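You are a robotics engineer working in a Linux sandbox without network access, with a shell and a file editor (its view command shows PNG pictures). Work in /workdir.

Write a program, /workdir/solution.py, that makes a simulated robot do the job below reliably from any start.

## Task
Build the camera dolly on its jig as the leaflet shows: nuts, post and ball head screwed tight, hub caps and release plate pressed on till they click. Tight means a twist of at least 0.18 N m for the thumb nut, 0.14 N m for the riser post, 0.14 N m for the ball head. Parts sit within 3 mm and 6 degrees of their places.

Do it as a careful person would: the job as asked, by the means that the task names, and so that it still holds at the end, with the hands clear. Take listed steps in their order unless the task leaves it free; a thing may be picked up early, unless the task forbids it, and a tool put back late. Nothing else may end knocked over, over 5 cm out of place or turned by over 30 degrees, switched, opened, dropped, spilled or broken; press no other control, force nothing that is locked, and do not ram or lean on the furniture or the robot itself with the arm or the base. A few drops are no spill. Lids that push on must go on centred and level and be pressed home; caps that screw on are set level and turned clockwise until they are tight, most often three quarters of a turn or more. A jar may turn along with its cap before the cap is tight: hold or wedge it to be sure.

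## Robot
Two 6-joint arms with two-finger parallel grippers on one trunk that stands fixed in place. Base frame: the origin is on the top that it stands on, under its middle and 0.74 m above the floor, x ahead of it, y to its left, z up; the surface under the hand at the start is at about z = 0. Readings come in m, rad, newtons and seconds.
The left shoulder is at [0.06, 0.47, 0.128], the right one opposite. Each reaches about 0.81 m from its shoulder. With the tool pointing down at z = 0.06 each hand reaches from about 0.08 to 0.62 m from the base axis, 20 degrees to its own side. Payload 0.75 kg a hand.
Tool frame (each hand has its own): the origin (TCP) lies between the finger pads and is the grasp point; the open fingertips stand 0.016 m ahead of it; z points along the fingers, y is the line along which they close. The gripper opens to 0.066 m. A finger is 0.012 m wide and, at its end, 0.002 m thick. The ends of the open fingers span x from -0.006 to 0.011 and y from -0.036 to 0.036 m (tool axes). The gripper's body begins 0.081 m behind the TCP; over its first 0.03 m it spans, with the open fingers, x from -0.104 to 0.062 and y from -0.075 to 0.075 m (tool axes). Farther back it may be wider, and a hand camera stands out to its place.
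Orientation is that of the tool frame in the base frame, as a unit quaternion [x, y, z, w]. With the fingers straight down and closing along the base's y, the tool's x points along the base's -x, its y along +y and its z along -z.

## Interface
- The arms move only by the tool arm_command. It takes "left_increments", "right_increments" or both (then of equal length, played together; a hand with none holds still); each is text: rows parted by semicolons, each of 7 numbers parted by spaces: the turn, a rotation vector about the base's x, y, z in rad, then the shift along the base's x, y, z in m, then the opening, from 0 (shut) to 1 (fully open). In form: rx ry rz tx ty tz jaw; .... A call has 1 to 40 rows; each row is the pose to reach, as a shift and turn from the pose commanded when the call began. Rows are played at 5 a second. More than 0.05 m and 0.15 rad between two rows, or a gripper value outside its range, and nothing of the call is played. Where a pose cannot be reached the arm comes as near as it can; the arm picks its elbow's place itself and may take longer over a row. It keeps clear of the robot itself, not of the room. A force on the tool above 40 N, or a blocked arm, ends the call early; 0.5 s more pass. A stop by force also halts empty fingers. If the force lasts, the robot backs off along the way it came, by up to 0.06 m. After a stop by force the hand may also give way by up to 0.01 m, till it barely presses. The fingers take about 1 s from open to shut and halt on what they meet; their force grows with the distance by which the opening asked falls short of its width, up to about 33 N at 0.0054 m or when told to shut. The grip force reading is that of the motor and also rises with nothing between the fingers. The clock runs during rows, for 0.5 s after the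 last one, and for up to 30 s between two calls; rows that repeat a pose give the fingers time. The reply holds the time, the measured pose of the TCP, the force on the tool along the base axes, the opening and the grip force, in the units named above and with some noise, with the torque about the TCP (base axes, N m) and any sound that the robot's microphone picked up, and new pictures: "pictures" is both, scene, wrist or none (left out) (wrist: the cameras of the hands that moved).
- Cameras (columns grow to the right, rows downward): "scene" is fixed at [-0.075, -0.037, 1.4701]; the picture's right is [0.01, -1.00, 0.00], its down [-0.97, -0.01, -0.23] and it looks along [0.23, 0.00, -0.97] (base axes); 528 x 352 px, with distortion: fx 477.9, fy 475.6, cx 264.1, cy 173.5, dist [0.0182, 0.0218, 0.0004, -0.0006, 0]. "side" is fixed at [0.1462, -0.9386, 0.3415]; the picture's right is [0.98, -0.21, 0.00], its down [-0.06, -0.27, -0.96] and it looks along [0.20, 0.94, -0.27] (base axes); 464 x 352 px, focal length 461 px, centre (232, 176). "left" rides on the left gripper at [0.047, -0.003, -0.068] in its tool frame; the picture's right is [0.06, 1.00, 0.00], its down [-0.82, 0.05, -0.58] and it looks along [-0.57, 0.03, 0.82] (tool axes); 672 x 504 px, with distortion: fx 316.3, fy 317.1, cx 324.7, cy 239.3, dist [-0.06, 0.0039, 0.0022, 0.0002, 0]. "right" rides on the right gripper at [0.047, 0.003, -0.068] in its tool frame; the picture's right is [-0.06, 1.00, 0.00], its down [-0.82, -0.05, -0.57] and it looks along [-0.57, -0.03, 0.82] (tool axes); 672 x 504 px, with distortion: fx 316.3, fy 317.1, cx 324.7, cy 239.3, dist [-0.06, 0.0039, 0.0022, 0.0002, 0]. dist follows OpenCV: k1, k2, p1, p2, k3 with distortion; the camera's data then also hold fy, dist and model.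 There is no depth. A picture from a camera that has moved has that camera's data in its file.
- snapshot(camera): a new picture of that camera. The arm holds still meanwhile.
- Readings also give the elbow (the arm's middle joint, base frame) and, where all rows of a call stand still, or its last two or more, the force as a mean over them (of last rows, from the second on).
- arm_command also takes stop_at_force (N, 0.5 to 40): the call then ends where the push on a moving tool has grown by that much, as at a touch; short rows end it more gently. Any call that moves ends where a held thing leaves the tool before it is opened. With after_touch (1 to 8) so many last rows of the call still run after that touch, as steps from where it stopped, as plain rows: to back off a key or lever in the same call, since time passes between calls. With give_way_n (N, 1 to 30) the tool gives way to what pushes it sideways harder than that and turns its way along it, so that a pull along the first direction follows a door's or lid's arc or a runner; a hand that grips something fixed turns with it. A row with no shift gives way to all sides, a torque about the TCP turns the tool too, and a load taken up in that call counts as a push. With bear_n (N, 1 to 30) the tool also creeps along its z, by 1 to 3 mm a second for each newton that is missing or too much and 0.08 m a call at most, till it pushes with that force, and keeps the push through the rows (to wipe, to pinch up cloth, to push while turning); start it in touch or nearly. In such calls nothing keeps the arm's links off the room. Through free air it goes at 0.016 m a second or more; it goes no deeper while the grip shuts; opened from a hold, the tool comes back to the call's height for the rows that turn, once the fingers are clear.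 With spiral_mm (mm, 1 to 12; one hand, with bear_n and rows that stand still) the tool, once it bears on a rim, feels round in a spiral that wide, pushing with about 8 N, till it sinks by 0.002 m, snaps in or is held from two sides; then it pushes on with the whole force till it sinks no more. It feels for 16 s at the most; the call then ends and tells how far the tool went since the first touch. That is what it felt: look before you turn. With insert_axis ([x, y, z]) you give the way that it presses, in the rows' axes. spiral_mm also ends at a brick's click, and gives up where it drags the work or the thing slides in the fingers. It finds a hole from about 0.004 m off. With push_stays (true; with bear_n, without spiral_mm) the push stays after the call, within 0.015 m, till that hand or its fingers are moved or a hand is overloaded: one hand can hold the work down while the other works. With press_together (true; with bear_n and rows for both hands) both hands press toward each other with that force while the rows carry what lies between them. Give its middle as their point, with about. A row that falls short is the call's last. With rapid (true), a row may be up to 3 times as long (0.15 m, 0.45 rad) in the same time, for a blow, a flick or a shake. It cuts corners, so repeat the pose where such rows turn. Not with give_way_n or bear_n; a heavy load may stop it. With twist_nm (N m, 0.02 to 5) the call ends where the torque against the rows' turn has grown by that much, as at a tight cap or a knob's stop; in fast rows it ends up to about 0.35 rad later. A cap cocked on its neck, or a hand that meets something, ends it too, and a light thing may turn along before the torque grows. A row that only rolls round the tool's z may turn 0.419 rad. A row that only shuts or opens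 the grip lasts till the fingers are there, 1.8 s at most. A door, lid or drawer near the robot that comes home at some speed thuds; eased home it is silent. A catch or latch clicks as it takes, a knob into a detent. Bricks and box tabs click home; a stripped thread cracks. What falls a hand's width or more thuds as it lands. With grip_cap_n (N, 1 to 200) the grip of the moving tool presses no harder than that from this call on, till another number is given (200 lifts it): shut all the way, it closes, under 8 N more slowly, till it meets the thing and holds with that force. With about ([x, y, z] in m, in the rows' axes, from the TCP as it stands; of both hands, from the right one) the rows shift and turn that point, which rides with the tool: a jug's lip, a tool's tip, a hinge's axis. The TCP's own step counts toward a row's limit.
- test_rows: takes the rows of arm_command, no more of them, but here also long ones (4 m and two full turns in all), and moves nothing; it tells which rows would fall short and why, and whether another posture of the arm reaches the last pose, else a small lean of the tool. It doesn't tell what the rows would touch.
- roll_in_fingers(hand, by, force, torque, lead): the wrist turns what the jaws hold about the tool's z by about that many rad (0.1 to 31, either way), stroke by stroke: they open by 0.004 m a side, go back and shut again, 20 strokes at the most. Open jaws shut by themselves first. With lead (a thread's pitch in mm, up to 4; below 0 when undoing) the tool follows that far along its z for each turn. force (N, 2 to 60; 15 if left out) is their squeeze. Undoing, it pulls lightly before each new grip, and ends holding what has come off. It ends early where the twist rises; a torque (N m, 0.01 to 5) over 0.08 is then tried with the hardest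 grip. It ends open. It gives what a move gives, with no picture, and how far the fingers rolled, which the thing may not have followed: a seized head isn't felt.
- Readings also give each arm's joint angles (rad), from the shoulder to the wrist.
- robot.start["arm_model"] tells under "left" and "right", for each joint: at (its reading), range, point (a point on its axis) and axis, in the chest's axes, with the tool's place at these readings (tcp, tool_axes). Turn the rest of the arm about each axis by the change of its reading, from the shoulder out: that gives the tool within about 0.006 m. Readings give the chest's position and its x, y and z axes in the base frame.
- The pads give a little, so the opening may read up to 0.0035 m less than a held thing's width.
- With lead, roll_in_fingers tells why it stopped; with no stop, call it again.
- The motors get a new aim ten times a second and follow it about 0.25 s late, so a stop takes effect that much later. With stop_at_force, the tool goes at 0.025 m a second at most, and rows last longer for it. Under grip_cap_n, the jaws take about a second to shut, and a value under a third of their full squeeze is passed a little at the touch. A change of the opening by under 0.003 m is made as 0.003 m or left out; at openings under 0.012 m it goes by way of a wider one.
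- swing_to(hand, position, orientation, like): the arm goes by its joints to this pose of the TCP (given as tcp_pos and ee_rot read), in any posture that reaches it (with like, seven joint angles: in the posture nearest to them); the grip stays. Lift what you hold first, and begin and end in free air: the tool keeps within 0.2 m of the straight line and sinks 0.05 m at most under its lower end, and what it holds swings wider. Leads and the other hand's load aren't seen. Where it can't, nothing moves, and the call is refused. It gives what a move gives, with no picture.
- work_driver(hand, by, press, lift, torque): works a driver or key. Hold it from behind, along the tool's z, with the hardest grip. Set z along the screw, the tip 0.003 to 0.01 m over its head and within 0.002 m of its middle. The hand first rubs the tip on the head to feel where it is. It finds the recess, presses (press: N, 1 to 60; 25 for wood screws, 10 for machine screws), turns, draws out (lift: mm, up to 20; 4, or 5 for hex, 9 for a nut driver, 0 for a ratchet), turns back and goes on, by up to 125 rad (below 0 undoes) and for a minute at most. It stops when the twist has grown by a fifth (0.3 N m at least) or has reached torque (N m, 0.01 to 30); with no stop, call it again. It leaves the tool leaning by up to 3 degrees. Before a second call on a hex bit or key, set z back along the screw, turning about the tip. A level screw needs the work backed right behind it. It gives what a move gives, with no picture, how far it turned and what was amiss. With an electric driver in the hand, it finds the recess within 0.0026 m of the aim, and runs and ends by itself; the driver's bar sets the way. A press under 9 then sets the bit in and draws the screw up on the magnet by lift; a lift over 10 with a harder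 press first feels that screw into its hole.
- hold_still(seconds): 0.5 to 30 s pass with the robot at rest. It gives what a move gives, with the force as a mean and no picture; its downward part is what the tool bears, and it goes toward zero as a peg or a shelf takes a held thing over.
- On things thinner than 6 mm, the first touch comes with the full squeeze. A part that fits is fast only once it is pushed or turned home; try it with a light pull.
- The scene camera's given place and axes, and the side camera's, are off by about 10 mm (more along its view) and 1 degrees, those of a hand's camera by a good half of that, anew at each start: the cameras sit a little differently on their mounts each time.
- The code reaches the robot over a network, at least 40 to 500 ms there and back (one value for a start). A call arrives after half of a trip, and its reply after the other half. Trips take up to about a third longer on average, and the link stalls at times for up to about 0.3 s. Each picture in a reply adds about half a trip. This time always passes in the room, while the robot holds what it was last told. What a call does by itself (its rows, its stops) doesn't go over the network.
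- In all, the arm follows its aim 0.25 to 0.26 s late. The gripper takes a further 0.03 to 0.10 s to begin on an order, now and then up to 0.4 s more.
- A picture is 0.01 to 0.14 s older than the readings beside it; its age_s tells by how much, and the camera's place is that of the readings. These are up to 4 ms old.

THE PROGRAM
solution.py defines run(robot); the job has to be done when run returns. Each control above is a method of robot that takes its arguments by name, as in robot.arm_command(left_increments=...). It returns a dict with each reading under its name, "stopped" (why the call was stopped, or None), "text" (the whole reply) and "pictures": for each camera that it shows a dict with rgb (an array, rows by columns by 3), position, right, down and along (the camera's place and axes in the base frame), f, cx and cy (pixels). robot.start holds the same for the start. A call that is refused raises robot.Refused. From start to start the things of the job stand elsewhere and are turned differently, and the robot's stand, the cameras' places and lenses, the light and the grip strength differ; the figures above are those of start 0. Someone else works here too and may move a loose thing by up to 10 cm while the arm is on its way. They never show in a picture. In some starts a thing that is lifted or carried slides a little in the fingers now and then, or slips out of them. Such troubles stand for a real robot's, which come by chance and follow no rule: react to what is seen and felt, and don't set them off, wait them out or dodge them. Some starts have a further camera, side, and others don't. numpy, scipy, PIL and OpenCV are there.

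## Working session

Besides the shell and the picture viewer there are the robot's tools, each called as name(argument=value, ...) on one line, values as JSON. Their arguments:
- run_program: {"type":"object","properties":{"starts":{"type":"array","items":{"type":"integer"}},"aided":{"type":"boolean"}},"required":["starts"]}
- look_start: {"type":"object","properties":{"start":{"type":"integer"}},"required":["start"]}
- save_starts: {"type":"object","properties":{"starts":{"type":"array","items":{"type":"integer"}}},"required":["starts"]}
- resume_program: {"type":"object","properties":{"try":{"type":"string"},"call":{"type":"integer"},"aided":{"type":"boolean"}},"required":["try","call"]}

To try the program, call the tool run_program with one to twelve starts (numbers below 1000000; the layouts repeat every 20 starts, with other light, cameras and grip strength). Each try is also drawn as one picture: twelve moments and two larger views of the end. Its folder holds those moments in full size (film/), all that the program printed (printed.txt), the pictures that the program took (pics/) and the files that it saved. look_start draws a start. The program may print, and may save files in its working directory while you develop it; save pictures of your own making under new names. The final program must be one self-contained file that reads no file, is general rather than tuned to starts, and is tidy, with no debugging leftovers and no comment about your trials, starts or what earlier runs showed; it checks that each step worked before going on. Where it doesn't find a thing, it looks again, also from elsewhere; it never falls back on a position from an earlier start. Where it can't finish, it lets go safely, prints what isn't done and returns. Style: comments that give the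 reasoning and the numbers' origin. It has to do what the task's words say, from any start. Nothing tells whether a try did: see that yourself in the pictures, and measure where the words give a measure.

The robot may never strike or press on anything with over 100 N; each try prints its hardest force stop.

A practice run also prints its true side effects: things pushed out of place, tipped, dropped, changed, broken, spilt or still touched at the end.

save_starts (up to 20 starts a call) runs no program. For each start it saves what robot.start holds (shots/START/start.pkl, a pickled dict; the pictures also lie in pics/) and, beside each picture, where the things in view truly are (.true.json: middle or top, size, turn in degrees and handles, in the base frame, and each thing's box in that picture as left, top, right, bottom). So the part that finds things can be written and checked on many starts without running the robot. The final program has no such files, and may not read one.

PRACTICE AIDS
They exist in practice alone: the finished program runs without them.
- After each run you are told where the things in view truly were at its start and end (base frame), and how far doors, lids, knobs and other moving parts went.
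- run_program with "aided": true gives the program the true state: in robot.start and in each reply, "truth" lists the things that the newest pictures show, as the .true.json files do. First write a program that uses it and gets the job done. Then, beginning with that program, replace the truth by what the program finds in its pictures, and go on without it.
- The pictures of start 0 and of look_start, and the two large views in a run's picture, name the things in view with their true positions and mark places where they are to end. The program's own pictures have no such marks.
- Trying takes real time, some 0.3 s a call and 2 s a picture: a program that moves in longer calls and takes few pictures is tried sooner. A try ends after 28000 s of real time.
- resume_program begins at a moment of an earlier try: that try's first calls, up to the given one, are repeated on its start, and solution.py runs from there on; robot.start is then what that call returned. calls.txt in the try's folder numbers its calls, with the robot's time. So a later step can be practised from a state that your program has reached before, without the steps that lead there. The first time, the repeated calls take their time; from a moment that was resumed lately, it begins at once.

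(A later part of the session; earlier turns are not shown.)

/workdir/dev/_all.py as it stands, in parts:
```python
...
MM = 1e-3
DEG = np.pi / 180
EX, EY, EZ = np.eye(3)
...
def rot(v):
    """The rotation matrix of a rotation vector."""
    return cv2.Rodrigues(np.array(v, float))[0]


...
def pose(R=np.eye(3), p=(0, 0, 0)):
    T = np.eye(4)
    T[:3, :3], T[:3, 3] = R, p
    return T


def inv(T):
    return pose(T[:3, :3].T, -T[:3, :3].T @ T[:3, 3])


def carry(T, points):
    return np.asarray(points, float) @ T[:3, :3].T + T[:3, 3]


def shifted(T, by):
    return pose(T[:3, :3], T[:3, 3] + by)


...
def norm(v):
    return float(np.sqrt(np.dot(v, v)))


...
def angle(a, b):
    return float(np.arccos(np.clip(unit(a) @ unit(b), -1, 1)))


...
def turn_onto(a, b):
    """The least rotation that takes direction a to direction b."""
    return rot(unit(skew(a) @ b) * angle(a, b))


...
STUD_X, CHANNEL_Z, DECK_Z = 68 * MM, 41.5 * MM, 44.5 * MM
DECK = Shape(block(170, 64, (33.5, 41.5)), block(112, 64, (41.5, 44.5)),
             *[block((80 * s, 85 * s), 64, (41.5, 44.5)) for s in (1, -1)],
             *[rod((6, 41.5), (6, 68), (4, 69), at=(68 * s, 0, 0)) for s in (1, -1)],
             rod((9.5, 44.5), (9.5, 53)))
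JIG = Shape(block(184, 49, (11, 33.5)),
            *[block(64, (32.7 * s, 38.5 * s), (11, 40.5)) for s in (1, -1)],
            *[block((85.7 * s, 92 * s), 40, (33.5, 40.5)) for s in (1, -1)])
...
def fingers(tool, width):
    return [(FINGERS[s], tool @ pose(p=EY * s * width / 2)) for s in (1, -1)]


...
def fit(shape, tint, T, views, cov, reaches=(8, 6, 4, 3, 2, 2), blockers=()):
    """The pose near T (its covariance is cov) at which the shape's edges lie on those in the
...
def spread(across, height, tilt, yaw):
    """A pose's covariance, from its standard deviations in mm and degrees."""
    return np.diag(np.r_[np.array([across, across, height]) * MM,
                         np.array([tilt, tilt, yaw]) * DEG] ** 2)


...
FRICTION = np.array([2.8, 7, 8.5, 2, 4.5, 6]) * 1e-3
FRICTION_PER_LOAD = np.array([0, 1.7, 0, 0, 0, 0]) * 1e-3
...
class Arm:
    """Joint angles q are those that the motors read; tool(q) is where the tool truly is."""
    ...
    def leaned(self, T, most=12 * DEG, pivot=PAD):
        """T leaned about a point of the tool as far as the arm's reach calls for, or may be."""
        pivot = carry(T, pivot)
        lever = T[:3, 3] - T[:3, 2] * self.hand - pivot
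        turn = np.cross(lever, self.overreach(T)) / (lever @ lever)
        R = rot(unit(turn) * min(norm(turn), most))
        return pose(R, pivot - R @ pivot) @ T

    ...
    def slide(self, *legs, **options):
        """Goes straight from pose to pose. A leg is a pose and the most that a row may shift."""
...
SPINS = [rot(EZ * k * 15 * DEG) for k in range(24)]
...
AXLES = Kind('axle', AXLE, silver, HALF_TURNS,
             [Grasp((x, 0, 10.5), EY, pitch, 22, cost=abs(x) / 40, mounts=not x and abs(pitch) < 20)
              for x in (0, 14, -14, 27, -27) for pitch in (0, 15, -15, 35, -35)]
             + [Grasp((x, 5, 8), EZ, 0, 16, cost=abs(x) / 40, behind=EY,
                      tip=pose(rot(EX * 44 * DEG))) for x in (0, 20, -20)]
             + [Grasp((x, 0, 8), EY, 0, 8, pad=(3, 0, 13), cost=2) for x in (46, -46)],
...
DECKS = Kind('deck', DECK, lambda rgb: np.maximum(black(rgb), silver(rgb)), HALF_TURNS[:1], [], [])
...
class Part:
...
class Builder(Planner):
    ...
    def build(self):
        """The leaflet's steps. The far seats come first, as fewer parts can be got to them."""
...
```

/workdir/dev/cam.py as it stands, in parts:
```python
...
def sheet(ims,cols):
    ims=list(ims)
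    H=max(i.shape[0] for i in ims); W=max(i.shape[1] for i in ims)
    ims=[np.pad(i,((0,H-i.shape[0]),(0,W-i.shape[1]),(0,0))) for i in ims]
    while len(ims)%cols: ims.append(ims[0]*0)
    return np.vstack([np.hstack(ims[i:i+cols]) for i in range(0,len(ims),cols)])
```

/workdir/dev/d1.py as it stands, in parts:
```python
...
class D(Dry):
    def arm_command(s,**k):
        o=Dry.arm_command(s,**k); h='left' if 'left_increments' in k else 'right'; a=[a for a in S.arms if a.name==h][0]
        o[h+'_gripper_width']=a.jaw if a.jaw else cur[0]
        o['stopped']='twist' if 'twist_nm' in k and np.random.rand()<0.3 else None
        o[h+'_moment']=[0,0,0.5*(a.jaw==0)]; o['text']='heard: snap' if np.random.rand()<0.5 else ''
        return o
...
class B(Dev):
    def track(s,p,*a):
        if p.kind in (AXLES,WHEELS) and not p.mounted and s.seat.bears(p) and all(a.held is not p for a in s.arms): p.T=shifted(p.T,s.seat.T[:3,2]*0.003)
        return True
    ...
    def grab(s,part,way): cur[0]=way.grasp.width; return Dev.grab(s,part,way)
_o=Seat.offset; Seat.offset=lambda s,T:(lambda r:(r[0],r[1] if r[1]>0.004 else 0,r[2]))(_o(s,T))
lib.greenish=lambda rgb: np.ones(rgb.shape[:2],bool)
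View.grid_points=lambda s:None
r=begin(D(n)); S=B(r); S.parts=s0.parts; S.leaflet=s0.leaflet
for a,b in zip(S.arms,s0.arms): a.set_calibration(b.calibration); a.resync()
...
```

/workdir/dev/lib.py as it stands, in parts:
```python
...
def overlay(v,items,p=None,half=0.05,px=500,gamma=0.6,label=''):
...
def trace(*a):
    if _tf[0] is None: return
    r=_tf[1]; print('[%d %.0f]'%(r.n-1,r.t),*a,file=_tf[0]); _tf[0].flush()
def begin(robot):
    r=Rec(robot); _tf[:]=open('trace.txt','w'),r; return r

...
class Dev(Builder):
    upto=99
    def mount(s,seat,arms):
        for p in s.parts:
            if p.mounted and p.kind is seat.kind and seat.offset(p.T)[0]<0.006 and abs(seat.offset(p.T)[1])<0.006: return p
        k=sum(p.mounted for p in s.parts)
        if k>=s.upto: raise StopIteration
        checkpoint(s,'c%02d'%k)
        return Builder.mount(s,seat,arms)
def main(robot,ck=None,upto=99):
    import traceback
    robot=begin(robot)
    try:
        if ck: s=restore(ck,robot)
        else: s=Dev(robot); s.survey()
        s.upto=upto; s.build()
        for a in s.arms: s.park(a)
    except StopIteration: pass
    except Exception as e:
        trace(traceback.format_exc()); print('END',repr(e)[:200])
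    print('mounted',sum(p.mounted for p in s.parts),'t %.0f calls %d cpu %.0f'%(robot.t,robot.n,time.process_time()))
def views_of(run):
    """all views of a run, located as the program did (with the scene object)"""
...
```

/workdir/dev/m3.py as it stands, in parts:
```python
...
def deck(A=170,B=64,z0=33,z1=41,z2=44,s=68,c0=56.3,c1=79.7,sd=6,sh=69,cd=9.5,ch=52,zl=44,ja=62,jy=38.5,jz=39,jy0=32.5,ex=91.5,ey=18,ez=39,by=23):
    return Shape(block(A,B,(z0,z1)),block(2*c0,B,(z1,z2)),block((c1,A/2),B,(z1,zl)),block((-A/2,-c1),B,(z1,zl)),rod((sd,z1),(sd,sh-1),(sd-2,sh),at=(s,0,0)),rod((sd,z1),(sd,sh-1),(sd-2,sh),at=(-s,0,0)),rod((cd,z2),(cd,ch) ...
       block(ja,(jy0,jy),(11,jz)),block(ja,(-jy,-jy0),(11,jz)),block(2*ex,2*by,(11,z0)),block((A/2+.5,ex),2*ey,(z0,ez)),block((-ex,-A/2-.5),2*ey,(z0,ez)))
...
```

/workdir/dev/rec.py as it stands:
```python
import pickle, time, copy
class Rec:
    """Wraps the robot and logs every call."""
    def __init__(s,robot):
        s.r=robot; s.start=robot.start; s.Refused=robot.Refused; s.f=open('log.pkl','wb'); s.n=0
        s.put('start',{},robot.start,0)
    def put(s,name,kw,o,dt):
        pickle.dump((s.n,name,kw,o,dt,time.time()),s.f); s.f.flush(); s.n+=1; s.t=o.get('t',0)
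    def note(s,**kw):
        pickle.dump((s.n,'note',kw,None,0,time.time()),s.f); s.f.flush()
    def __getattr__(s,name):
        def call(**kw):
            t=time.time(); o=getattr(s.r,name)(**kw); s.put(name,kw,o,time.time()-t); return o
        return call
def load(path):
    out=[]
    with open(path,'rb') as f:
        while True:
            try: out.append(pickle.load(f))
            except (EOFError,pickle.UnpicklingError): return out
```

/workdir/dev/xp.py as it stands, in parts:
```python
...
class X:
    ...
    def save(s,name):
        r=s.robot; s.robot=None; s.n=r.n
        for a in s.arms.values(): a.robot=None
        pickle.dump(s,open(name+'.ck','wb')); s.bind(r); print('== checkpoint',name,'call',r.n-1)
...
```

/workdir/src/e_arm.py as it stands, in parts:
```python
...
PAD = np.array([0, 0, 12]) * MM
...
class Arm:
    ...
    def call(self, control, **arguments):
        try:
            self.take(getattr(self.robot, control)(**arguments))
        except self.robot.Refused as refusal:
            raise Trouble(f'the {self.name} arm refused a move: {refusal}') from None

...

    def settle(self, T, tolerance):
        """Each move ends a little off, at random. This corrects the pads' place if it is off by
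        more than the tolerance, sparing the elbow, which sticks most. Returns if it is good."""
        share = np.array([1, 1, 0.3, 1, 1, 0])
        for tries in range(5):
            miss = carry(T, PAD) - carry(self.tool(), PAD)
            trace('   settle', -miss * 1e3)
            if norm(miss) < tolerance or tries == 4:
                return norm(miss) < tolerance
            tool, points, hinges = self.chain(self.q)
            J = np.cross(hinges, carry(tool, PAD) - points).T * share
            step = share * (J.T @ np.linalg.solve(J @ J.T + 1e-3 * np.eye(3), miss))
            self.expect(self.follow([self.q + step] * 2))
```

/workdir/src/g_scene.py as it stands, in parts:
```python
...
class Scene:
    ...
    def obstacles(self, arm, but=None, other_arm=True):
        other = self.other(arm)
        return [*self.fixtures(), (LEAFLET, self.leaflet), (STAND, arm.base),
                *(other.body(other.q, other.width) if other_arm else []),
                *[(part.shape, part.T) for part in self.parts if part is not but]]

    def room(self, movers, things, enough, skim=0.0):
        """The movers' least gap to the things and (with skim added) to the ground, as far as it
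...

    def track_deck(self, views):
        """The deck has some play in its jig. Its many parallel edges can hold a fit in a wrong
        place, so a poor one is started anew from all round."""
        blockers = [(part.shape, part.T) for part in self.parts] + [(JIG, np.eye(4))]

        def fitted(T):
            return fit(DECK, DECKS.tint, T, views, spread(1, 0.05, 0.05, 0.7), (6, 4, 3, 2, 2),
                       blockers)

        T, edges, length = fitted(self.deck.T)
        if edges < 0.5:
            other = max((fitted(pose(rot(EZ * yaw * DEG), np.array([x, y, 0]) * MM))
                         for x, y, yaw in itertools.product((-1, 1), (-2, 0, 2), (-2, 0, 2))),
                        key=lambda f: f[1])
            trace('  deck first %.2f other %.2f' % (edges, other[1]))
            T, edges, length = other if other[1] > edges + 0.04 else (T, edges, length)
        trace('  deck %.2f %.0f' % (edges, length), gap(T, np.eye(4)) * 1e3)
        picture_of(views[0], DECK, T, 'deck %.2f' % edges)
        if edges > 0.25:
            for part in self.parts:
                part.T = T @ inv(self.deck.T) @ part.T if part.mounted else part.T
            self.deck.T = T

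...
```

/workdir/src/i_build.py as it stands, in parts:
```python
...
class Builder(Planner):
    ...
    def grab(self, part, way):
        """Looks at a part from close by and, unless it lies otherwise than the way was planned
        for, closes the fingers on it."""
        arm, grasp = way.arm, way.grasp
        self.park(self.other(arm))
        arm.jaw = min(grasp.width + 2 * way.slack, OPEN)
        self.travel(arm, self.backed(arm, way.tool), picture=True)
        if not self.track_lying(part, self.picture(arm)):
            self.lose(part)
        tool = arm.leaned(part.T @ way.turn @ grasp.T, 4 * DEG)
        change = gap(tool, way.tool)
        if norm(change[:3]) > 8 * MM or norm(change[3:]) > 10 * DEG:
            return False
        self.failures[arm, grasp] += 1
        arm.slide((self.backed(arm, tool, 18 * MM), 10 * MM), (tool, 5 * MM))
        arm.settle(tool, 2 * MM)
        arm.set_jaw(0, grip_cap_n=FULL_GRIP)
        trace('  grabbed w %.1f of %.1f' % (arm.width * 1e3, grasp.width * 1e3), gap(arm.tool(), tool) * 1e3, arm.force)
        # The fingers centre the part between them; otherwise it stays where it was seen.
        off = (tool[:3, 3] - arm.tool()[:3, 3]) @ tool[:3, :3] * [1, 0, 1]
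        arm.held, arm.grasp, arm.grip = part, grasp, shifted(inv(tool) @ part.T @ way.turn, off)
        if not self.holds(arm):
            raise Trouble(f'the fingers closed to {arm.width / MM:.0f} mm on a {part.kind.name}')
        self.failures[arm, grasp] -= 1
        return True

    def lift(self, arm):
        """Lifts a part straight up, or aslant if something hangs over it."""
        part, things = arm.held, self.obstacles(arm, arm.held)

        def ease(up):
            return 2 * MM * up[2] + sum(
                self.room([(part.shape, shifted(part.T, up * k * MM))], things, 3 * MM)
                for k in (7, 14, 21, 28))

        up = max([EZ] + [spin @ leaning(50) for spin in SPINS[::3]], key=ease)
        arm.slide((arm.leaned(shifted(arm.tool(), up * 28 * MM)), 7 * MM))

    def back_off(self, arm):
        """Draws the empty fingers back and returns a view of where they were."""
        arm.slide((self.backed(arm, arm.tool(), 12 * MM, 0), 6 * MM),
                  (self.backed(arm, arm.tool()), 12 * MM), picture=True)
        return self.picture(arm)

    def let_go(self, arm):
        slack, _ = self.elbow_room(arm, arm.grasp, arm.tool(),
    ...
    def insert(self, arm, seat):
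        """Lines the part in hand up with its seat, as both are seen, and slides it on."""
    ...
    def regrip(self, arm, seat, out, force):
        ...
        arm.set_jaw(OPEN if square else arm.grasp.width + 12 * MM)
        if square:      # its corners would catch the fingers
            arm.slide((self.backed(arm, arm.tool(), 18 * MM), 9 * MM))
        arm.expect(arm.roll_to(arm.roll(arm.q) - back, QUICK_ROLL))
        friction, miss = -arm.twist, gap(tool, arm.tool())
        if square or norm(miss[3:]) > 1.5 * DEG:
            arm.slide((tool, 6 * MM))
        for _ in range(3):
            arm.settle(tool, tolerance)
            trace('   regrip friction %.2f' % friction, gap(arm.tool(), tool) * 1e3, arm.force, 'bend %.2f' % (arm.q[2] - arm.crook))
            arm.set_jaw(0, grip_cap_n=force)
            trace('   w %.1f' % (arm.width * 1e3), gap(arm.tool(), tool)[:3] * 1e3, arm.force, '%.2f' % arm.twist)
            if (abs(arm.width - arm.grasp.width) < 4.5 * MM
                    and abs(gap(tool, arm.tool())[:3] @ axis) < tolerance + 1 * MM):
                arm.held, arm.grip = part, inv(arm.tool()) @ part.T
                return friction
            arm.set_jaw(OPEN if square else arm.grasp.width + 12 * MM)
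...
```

View /workdir/v/a.png

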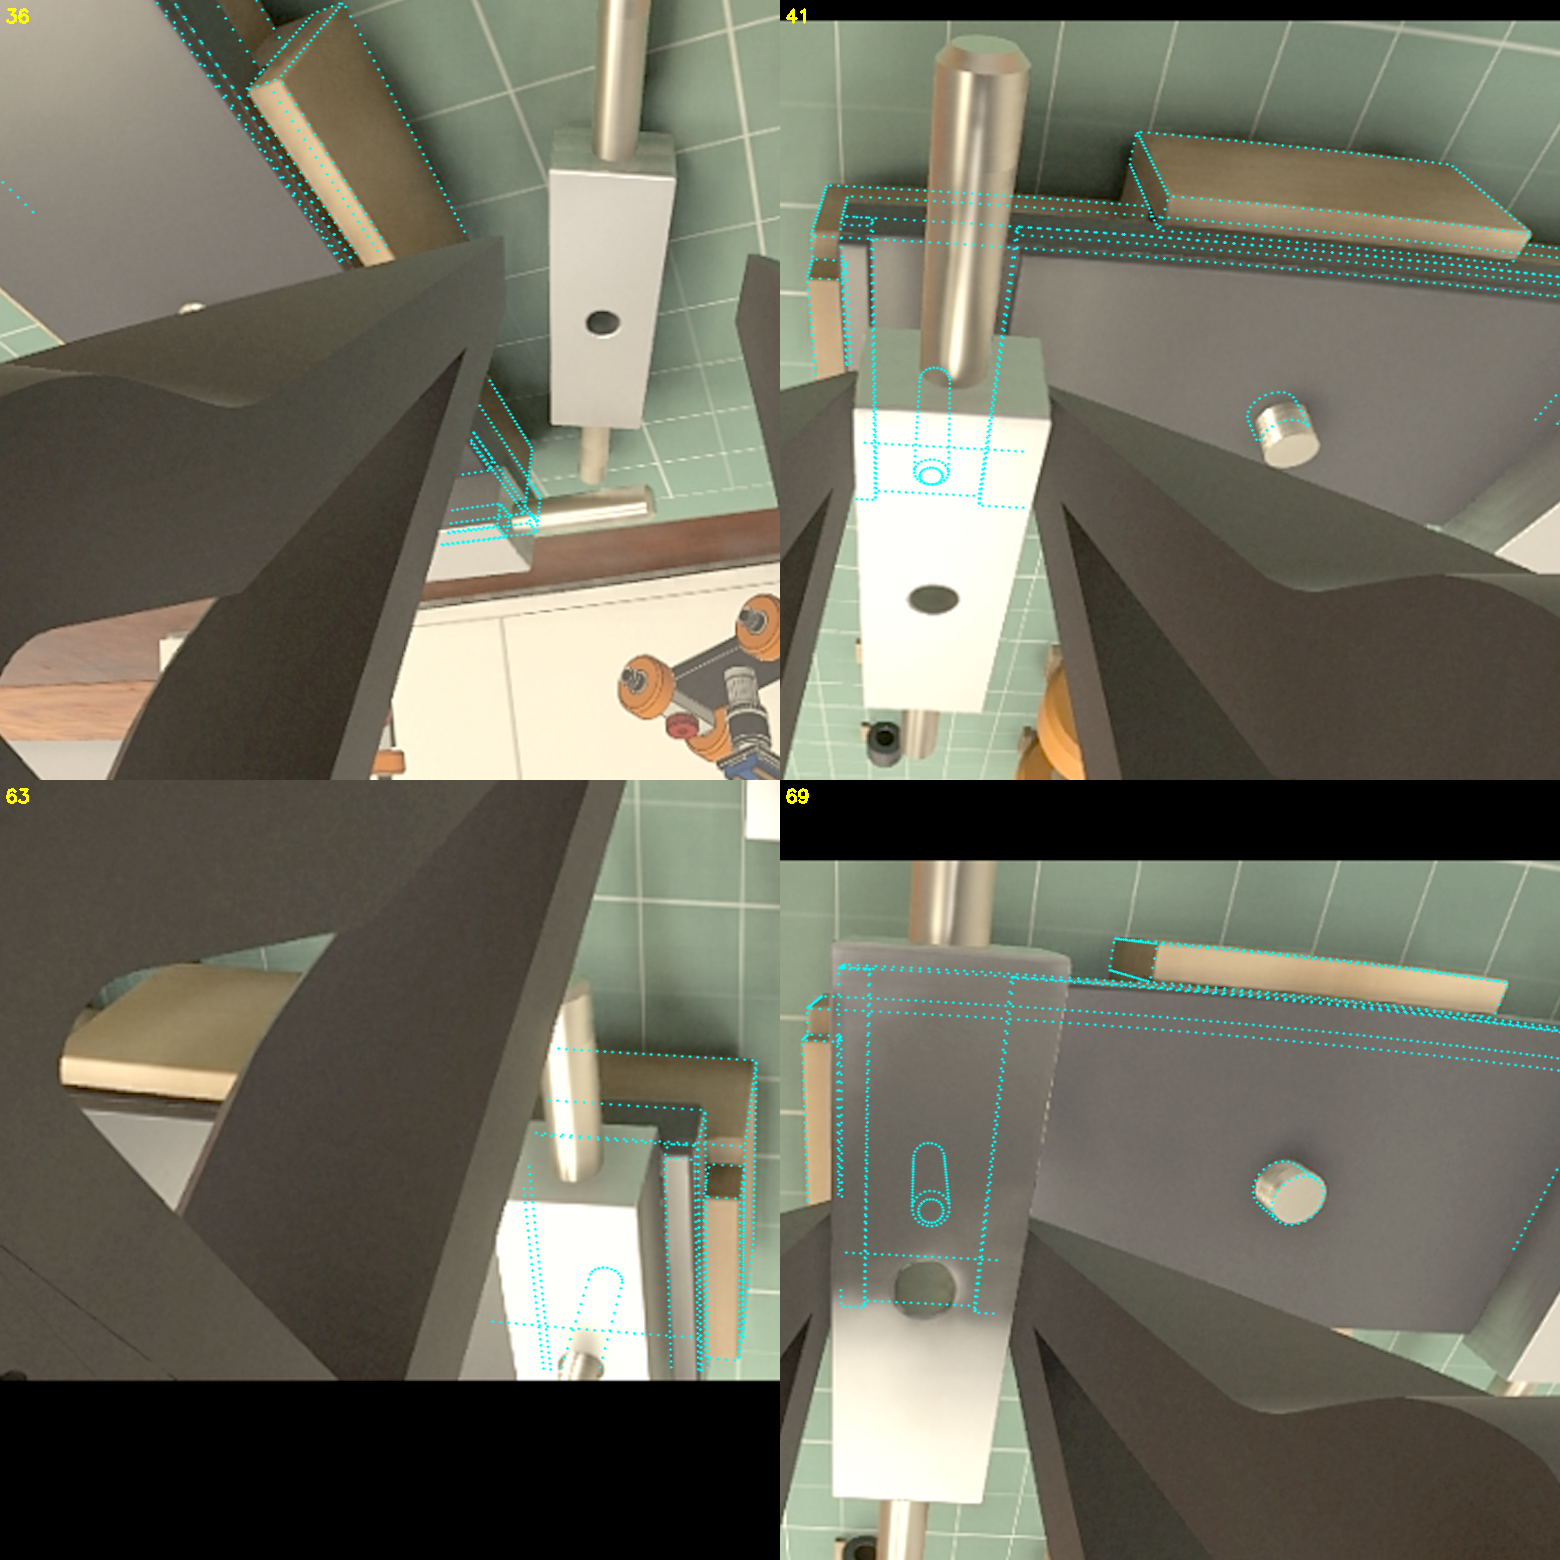

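```bash
cd /workdir; python - <<'E'
def sub(f,a,b,n=1):
    s=open('src/'+f).read(); assert s.count(a)>=1,(f,a); open('src/'+f,'w').write(s.replace(a,b) if n==0 else s.replace(a,b,n))
s=open('src/g_scene.py').read(); i=s.index("    def track_deck"); j=s.index("        trace('  deck %.2f %.0f'")
s=s[:i]+'''    def track_deck(self, views):
        """The deck has some play in its jig, and a knock can leave it riding on the jig's wall.
        So a poor fit is started anew from all round, with more freedom."""
        blockers = [(part.shape, part.T) for part in self.parts] + [(JIG, np.eye(4))]

        def fitted(T, cov):
            return fit(DECK, DECKS.tint, T, views, cov, (8, 6, 4, 3, 2, 2), blockers)

        level = pose(turn_onto(self.deck.T[:3, 2], EZ) @ self.deck.T[:3, :3],
                     self.deck.T[:3, 3] * [1, 1, 0])
        T, edges, length = fitted(level, spread(1, 0.05, 0.05, 0.7))
        if edges < 0.4:
            other = max((fitted(pose(rot(EZ * yaw * DEG), EY * y * MM), spread(2, 1, 2, 1.5))
                         for y, yaw in itertools.product((-4, -2, 0, 2, 4), (-2, 0, 2))),
                        key=lambda f: f[1])
            trace('  deck first %.2f other %.2f' % (edges, other[1]))
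            T, edges, length = other if other[1] > edges + 0.15 else (T, edges, length)
'''+s[j:]
open('src/g_scene.py','w').write(s)
s=open('src/i_build.py').read(); i=s.index("    def lift("); j=s.index("    def back_off")
s=s[:i]+'''    def lift(self, arm):
        """Lifts a part straight up or, if something hangs over it, first out from under that."""
        part, things, tool = arm.held, self.obstacles(arm, arm.held), arm.tool()
        movers = [(part.shape, part.T), *fingers(tool, arm.width)]

        def ease(shift):
            stages = [shift * k / 4 for k in (1, 2, 3, 4)]
            stages += [shift + EZ * up for up in np.arange(6, 60, 6) * MM]
            return np.mean([min(3 * MM, 3 * room) for room in (
                self.room([(shape, shifted(T, by)) for shape, T in movers], things, 2 * MM)
                for by in stages)]) - norm(shift[:2]) / 300

        shifts = [EZ * 28 * MM]
        if ease(shifts[0]) < 2.8 * MM:
            shifts += [spin @ np.array([aside, 0, up]) * MM for spin in SPINS[::2]
                       for aside, up in ((12, 20), (25, 12), (45, 10))]
        arm.slide((arm.leaned(shifted(tool, max(shifts, key=ease))), 7 * MM))

'''+s[j:]
open('src/i_build.py','w').write(s)
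E
cd dev; cat > n7.py <<'E'
from lib import *
import lib
s,V=views_of('015_start0')
lib.trace=print
ims=[]
A=Part(AXLES,pose(rot(EZ*90*DEG),[STUD_X,0,CHANNEL_Z]))
for n in (34,41,50,69,77):
    v=V[n]; s.parts=[A]
    if n in (41,50,69):
        g=min((g for g in AXLES.grasps if g.tip is None),key=lambda g:norm((v.tool@inv(g.T))[:2,3]-[-STUD_X,0])+0.1*angle((v.tool@inv(g.T))[:3,2],EZ))
        s.parts.append(Part(AXLES,v.tool@inv(g.T)))
    t=time.time(); s.track_deck([v]); print(n,time.time()-t); ims.append(overlay(v,[(DECK,s.deck.T)],label=n))
save('a',sheet(ims[1:],2))
E
python n7.py | grep -v view
```

```text
  deck 0.63 384 [ 0.24  0.32  0.01  0.01  1.13 -8.33]
34 0.0424652099609375
  deck 0.55 387 [ 0.04  2.18 -0.00 -0.21  0.06 -2.04]
41 0.04814958572387695
  deck 0.44 400 [-0.65  1.46  0.01  0.24  0.04 -5.99]
50 0.043538808822631836
  deck 0.61 279 [ 0.22  1.25  0.02  0.05 -0.06 -2.26]
69 0.042577505111694336
  deck 0.67 598 [-0.02  1.23  0.05 -0.23  0.84 -0.41]
77 0.048700571060180664
```

```bash
cd /workdir/dev; python - <<'E'
s=open('d1.py').read()
s=s.replace("'twist' if","'the torque grew' if").replace("[0,0,0.5*(a.jaw==0)]","[0,0,0.5*(a.jaw==0)*(np.random.rand()<0.7)]")
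s=s.replace("p.T=shifted(p.T,s.seat.T[:3,2]*0.003)","p.T=s.seat.T")
s=s.replace("r=begin(D(n))","_s=Arm.settle; Arm.settle=lambda a,T,t:_s(a,T,t*8)\nlib.FRICTION[:]=0; lib.FRICTION_PER_LOAD[:]=0\nr=begin(D(n))")
open('d1.py','w').write(s)
s=open('lib.py').read()
s=s.replace('''    upto=99
    def mount(s,seat,arms):
''','''    upto=99; only=None; count=0
    def mount(s,seat,arms):
        s.count+=1
        if s.only is not None and s.count-1 not in s.only: return Part(seat.kind,seat.T)
''').replace("def main(robot,ck=None,upto=99):","def main(robot,ck=None,upto=99,only=None):").replace("s.upto=upto; s.build()","s.upto=upto; s.only=only; s.count=0; s.build()")
open('lib.py','w').write(s)
E
for n in 18 14; do python d1.py $n 2>&1 | tail -8; done; grep -c . /tmp/dry/trace.txt; grep "plan\|TROUBLE" /tmp/dry/trace.txt | cut -c1-150
```

```text
thumb nut: the thumb nut cannot be gripped on its stud
thumb nut: the thumb nut cannot be gripped on its stud
thumb nut: the thumb nut cannot be gripped on its stud
thumb nut: the thumb nut is not home
thumb nut: the thumb nut cannot be gripped on its stud
thumb nut: the thumb nut cannot be gripped on its stud
589.2 275 14.651670066
thumb nut: the thumb nut cannot be gripped on its stud
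thumb nut: the thumb nut cannot be gripped on its stud
thumb nut: the thumb nut is not home
thumb nut: the thumb nut is not home
thumb nut: the thumb nut cannot be gripped on its stud
thumb nut: the thumb nut cannot be gripped on its stud
riser post: the riser post cannot be gripped on its stud
749.6999999999987 340 36.41277049
454
[2 2] plan axle 0 0.7 right pick 0.2 slack 5.0 tilt 12 [ 195.00 -273.00   11.35] None
[12 24] plan axle 1 8.6 right pick 1.8 slack 5.0 tilt 0 [162.00 -73.00  11.00] [  55.00 -115.00   11.00]
[20 45] plan axle 0 0.2 right pick 0.1 slack 5.0 tilt 0 [  55.00 -115.00   19.00] None
[29 67] plan thumb nut 0 0.7 left pick 0.0 slack 5.0 tilt 0 [ -7.00 365.00  18.00] None
[47 105] TROUBLE the thumb nut is not home
[47 105] plan thumb nut 0 -2.1 left pick 0.2 slack 5.0 tilt 0 [67.99 -0.00 70.75] None
[61 132] TROUBLE the thumb nut is not home
[61 132] plan thumb nut 0 -2.1 left pick 0.2 slack 5.0 tilt 0 [68.00 -0.00 70.29] None
[75 158] TROUBLE the thumb nut is not home
[75 158] plan thumb nut 0 -2.1 left pick 0.2 slack 5.0 tilt 0 [68.00 -0.00 69.83] None
[98 201] TROUBLE the thumb nut cannot be gripped on its stud
[98 201] plan thumb nut 0 -2.1 left pick 0.2 slack 5.0 tilt 0 [68.00  0.00 67.50] None
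[112 228] TROUBLE the thumb nut cannot be gripped on its stud
[112 228] plan thumb nut 0 -2.1 left pick 0.2 slack 5.0 tilt 0 [68.00 -0.00 64.50] None
[124 251] plan thumb nut 0 1.6 right pick 0.7 slack 5.0 tilt 23 [  95.00 -411.00    9.64] None
[145 308] TROUBLE the thumb nut is not home
[145 308] plan thumb nut 0 -2.5 left pick 0.0 slack 5.0 tilt 0 [-67.99  -0.00  70.75] None
[163 344] TROUBLE the thumb nut is not home
[163 344] plan thumb nut 0 -2.5 left pick 0.0 slack 5.0 tilt 0 [-68.00  -0.00  69.35] None
[185 387] TROUBLE the thumb nut cannot be gripped on its stud
[185 387] plan thumb nut 0 -2.5 left pick 0.0 slack 5.0 tilt 0 [-68.00  -0.00  66.99] None
[200 414] TROUBLE the thumb nut cannot be gripped on its stud
[200 414] plan thumb nut 0 -2.4 left pick 0.0 slack 5.0 tilt 0 [-68.00  -0.00  64.50] None
[212 437] plan wheel 0 1.2 left pick 0.2 slack 5.0 tilt 15 [  5.00 150.00  37.00] None
[222 467] plan wheel 0 1.0 left pick 0.2 slack 5.0 tilt 15 [  5.00 220.00  37.00] None
[231 489] plan hub cap 0 6.0 left pick 2.7 slack 5.0 tilt 15 [-80.00 150.00  19.15] None
[241 512] plan hub cap 0 6.0 left pick 2.7 slack 5.0 tilt 15 [-80.00 220.00  19.15] None
[250 528] plan riser post 2 12.8 left pick 0.0 slack 5.0 tilt 0 [-131.00  137.00   23.39] [-15.56  89.44  23.40]
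[258 551] plan riser post 1 5.4 left pick 1.7 slack 5.0 tilt 45 [ -0.00 105.00  23.40] [  0.00 105.00  11.00]
[266 569] plan riser post 0 -2.4 left pick 0.0 slack 5.0 tilt 0 [  0.00 105.00  33.00] None
[288 614] TROUBLE the riser post cannot be gripped on its stud
[288 614] plan riser post 0 -2.4 left pick 0.0 slack 5.0 tilt 0 [ 0.00  0.00 67.92] None
[300 637] plan ball head 1 11.4 right pick 2.9 slack 5.0 tilt 38 [ 174.00 -368.00   20.42] [-42.00 115.00  11.00]
[309 664] plan ball head 0 0.6 left pick 0.0 slack 5.0 tilt 0 [-42.00 115.00  39.25] None
[330 724] plan release plate 0 1.9 right pick 0.1 slack 5.0 tilt 0 [ -60.00 -292.00   18.15] None
```

```bash
cd /workdir/dev; grep -n "" /tmp/dry/trace.txt | grep -B16 -m1 "cannot be gripped" | cut -c1-170; grep -m12 "regrip\|stroke" /tmp/dry/trace.txt | cut -c1-170
```

```text
121:[88 186]    stop the torque grew
122:[89 187]   stroke -2.95 to 2.95 twist 0.50 out 3.0 True [ 0.40 -0.60  0.20] w 28.0
123:[90 188]     ['heard: snap']
124:[91 192]     ['heard: snap']
125:[91 192]    settle [-0.12  0.03  5.17]
126:[91 192]    regrip friction -0.00 [-0.12  0.04  5.17 -1.39 -0.55  0.04] [ 0.40 -0.60  0.20] bend 0.68
127:[92 193]     ['heard: snap']
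128:[92 193]    w 28.0 [-0.18  0.12  5.28] [ 0.40 -0.60  0.20] 0.00
129:[93 194]    settle [-0.23  0.18  5.40]
130:[93 194]    regrip friction -0.00 [-0.23  0.19  5.40 -0.97 -0.23  0.04] [ 0.40 -0.60  0.20] bend 0.68
131:[94 195]     ['heard: snap']
132:[94 195]    w 28.0 [-0.29  0.27  5.52] [ 0.40 -0.60  0.20] 0.00
133:[95 197]    settle [-0.35  0.34  5.63]
134:[95 197]    regrip friction -0.00 [-0.35  0.34  5.63 -0.55  0.08  0.04] [ 0.40 -0.60  0.20] bend 0.68
135:[96 198]     ['heard: snap']
136:[96 198]    w 28.0 [-0.40  0.42  5.75] [ 0.40 -0.60  0.20] 0.00
137:[98 201] TROUBLE the thumb nut cannot be gripped on its stud
[39 88]   stroke -2.51 to 2.95 twist 0.00 out 6.2 True [ 0.40 -0.60  0.20] w 28.0
[41 93]    regrip friction -0.00 [-0.04  0.07  4.24  0.70 -0.17  0.03] [ 0.40 -0.60  0.20] bend 0.68
[53 115]   stroke 0.09 to 2.95 twist 0.50 out 5.8 True [ 0.40 -0.60  0.20] w 28.0
[55 120]    regrip friction -0.00 [ 0.08 -0.26  4.23 -2.28 -1.12  0.04] [ 0.40 -0.60  0.20] bend 0.68
[67 141]   stroke 0.08 to 2.95 twist 0.50 out 5.3 True [ 0.40 -0.60  0.20] w 28.0
[69 146]    regrip friction -0.00 [ 0.09 -0.26  4.00 -2.25 -1.19  0.04] [ 0.40 -0.60  0.20] bend 0.68
[80 167]   stroke 0.09 to 2.95 twist 0.50 out 4.9 False [ 0.40 -0.60  0.20] w 28.0
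[82 171]    regrip friction -0.00 [ 0.15 -0.33  3.65 -2.47 -1.33  0.03] [ 0.40 -0.60  0.20] bend 0.68
[84 176]   stroke -2.95 to 2.95 twist 0.50 out 3.9 False [ 0.40 -0.60  0.20] w 28.0
[86 181]    regrip friction -0.00 [ 0.04 -0.18  4.35 -2.04 -1.01  0.03] [ 0.40 -0.60  0.20] bend 0.68
[89 187]   stroke -2.95 to 2.95 twist 0.50 out 3.0 True [ 0.40 -0.60  0.20] w 28.0
[91 192]    regrip friction -0.00 [-0.12  0.04  5.17 -1.39 -0.55  0.04] [ 0.40 -0.60  0.20] bend 0.68
```

```bash
cd /workdir; python - <<'E'
def sub(f,a,b,n=1):
    s=open(f).read(); assert s.count(a)>=1,(f,a); open(f,'w').write(s.replace(a,b) if n==0 else s.replace(a,b,n))
sub('src/e_arm.py','''    def settle(self, T, tolerance):
        """Each move ends a little off, at random. This corrects the pads' place if it is off by
        more than the tolerance, sparing the elbow, which sticks most. Returns if it is good."""
        share = np.array([1, 1, 0.3, 1, 1, 0])
        for tries in range(5):
            miss = carry(T, PAD) - carry(self.tool(), PAD)
            trace('   settle', -miss * 1e3)
            if norm(miss) < tolerance or tries == 4:
                return norm(miss) < tolerance
''','''    def settle(self, T, across, along):
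        """Each move ends a little off, at random. This corrects the pads' place if it is off by
        more than given across the fingers or along them. It spares the elbow, which sticks."""
        share = np.array([1, 1, 0.3, 1, 1, 0])
        for _ in range(4):
            miss = carry(T, PAD) - carry(self.tool(), PAD)
            trace('   settle', -miss * 1e3)
            if norm(miss @ T[:3, :2]) < across and abs(miss @ T[:3, 2]) < along:
                return
''')
sub('src/i_build.py',"arm.settle(tool, 2 * MM)","arm.settle(tool, 1.6 * MM, 1.8 * MM)")
sub('src/i_build.py',"arm.settle(tool, tolerance)","arm.settle(tool, 1.8 * MM, tolerance)")
sub('dev/d1.py',"_s=Arm.settle; Arm.settle=lambda a,T,t:_s(a,T,t*8)\n","")
sub('dev/d1.py',"lambda r:(r[0],r[1] if r[1]>0.004 else 0,r[2])","lambda r:(r[0],r[1] if abs(r[1])>0.0068 else 0,r[2])")
sub('dev/rec.py',"            t=time.time(); o=","            if s.t>s.cap: raise StopIteration\n            t=time.time(); o=")
sub('dev/rec.py','''every call."""''','''every call."""
    cap=1e9''')
sub('dev/lib.py',"def main(robot,ck=None,upto=99,only=None):","def main(robot,ck=None,upto=99,only=None,cap=1e9):")
sub('dev/lib.py',"    robot=begin(robot)\n","    robot=begin(robot); robot.cap=cap\n")
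E
cat > solution.py <<'E'
import sys,os
sys.path.insert(0,'/workdir/dev')
from lib import *
def run(robot):
    n=int(os.getcwd().split('start')[-1])
    only={18:{0,2,4,5,8,9},0:{0,2,4,5,8,9},3:{0,2,4,5,8,9},14:{0,1,3,6,7,10,11},10:{1,3,6,7,10,11},2:{1,3,6,7,10,11}}.get(n,{12,13,14})
    main(robot,only=only,cap=500)
E
cd dev; python d1.py 18 2>&1 | tail -8;  grep "plan\|TROUBLE" /tmp/dry/trace.txt | cut -c1-120 | tail -22
```

```text
493.6999999999999 214 13.339487046
[2 2] plan axle 0 0.6 right pick 0.2 slack 5.0 tilt 15 [ 114.00 -203.00   19.00] None
[12 21] plan axle 0 0.4 left pick 0.1 slack 5.0 tilt 0 [141.00 218.00  19.00] None
[22 42] plan thumb nut 0 2.8 right pick 0.0 slack 5.0 tilt 0 [ -12.00 -357.00   18.00] None
[39 74] plan thumb nut 0 0.7 left pick 0.0 slack 5.0 tilt 0 [ 35.00 330.00  18.00] None
[73 152] plan wheel 0 1.5 left pick 0.2 slack 5.0 tilt 15 [  5.00 150.00  37.00] None
[82 178] plan wheel 0 1.4 right pick 0.3 slack 5.0 tilt 15 [   5.00 -150.00   37.00] None
[94 216] plan wheel 0 1.2 left pick 0.3 slack 5.0 tilt 15 [  5.00 220.00  37.00] None
[105 244] plan wheel 0 1.0 right pick 0.3 slack 5.0 tilt 15 [   5.00 -220.00   37.00] None
[116 271] plan hub cap 0 5.9 left pick 2.6 slack 5.0 tilt 15 [-80.00 150.00  19.15] None
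[125 294] plan hub cap 0 5.7 right pick 2.5 slack 5.0 tilt 15 [ -80.00 -150.00   19.15] None
[134 315] plan hub cap 0 5.9 left pick 2.6 slack 5.0 tilt 15 [-80.00 220.00  19.15] None
[143 331] plan hub cap 0 5.9 right pick 2.6 slack 5.0 tilt 15 [ -80.00 -220.00   19.15] None
[152 347] plan riser post 1 8.7 left pick 1.7 slack 5.0 tilt 45 [-68.00 297.00  23.38] [-110.00 -115.00   11.00]
[161 368] plan riser post 0 0.6 right pick 0.0 slack 5.0 tilt 0 [-110.00 -115.00   33.00] None
[178 406] plan ball head 1 11.0 right pick 2.8 slack 5.0 tilt 38 [ 117.00 -287.00   31.42] [   0.00 -105.00   11.00]
[186 429] plan ball head 0 -2.4 right pick 0.0 slack 5.0 tilt 0 [   0.00 -105.00   39.25] None
[204 469] plan release plate 0 0.4 right pick 0.1 slack 5.0 tilt 0 [ -62.00 -267.00   18.15] None
```

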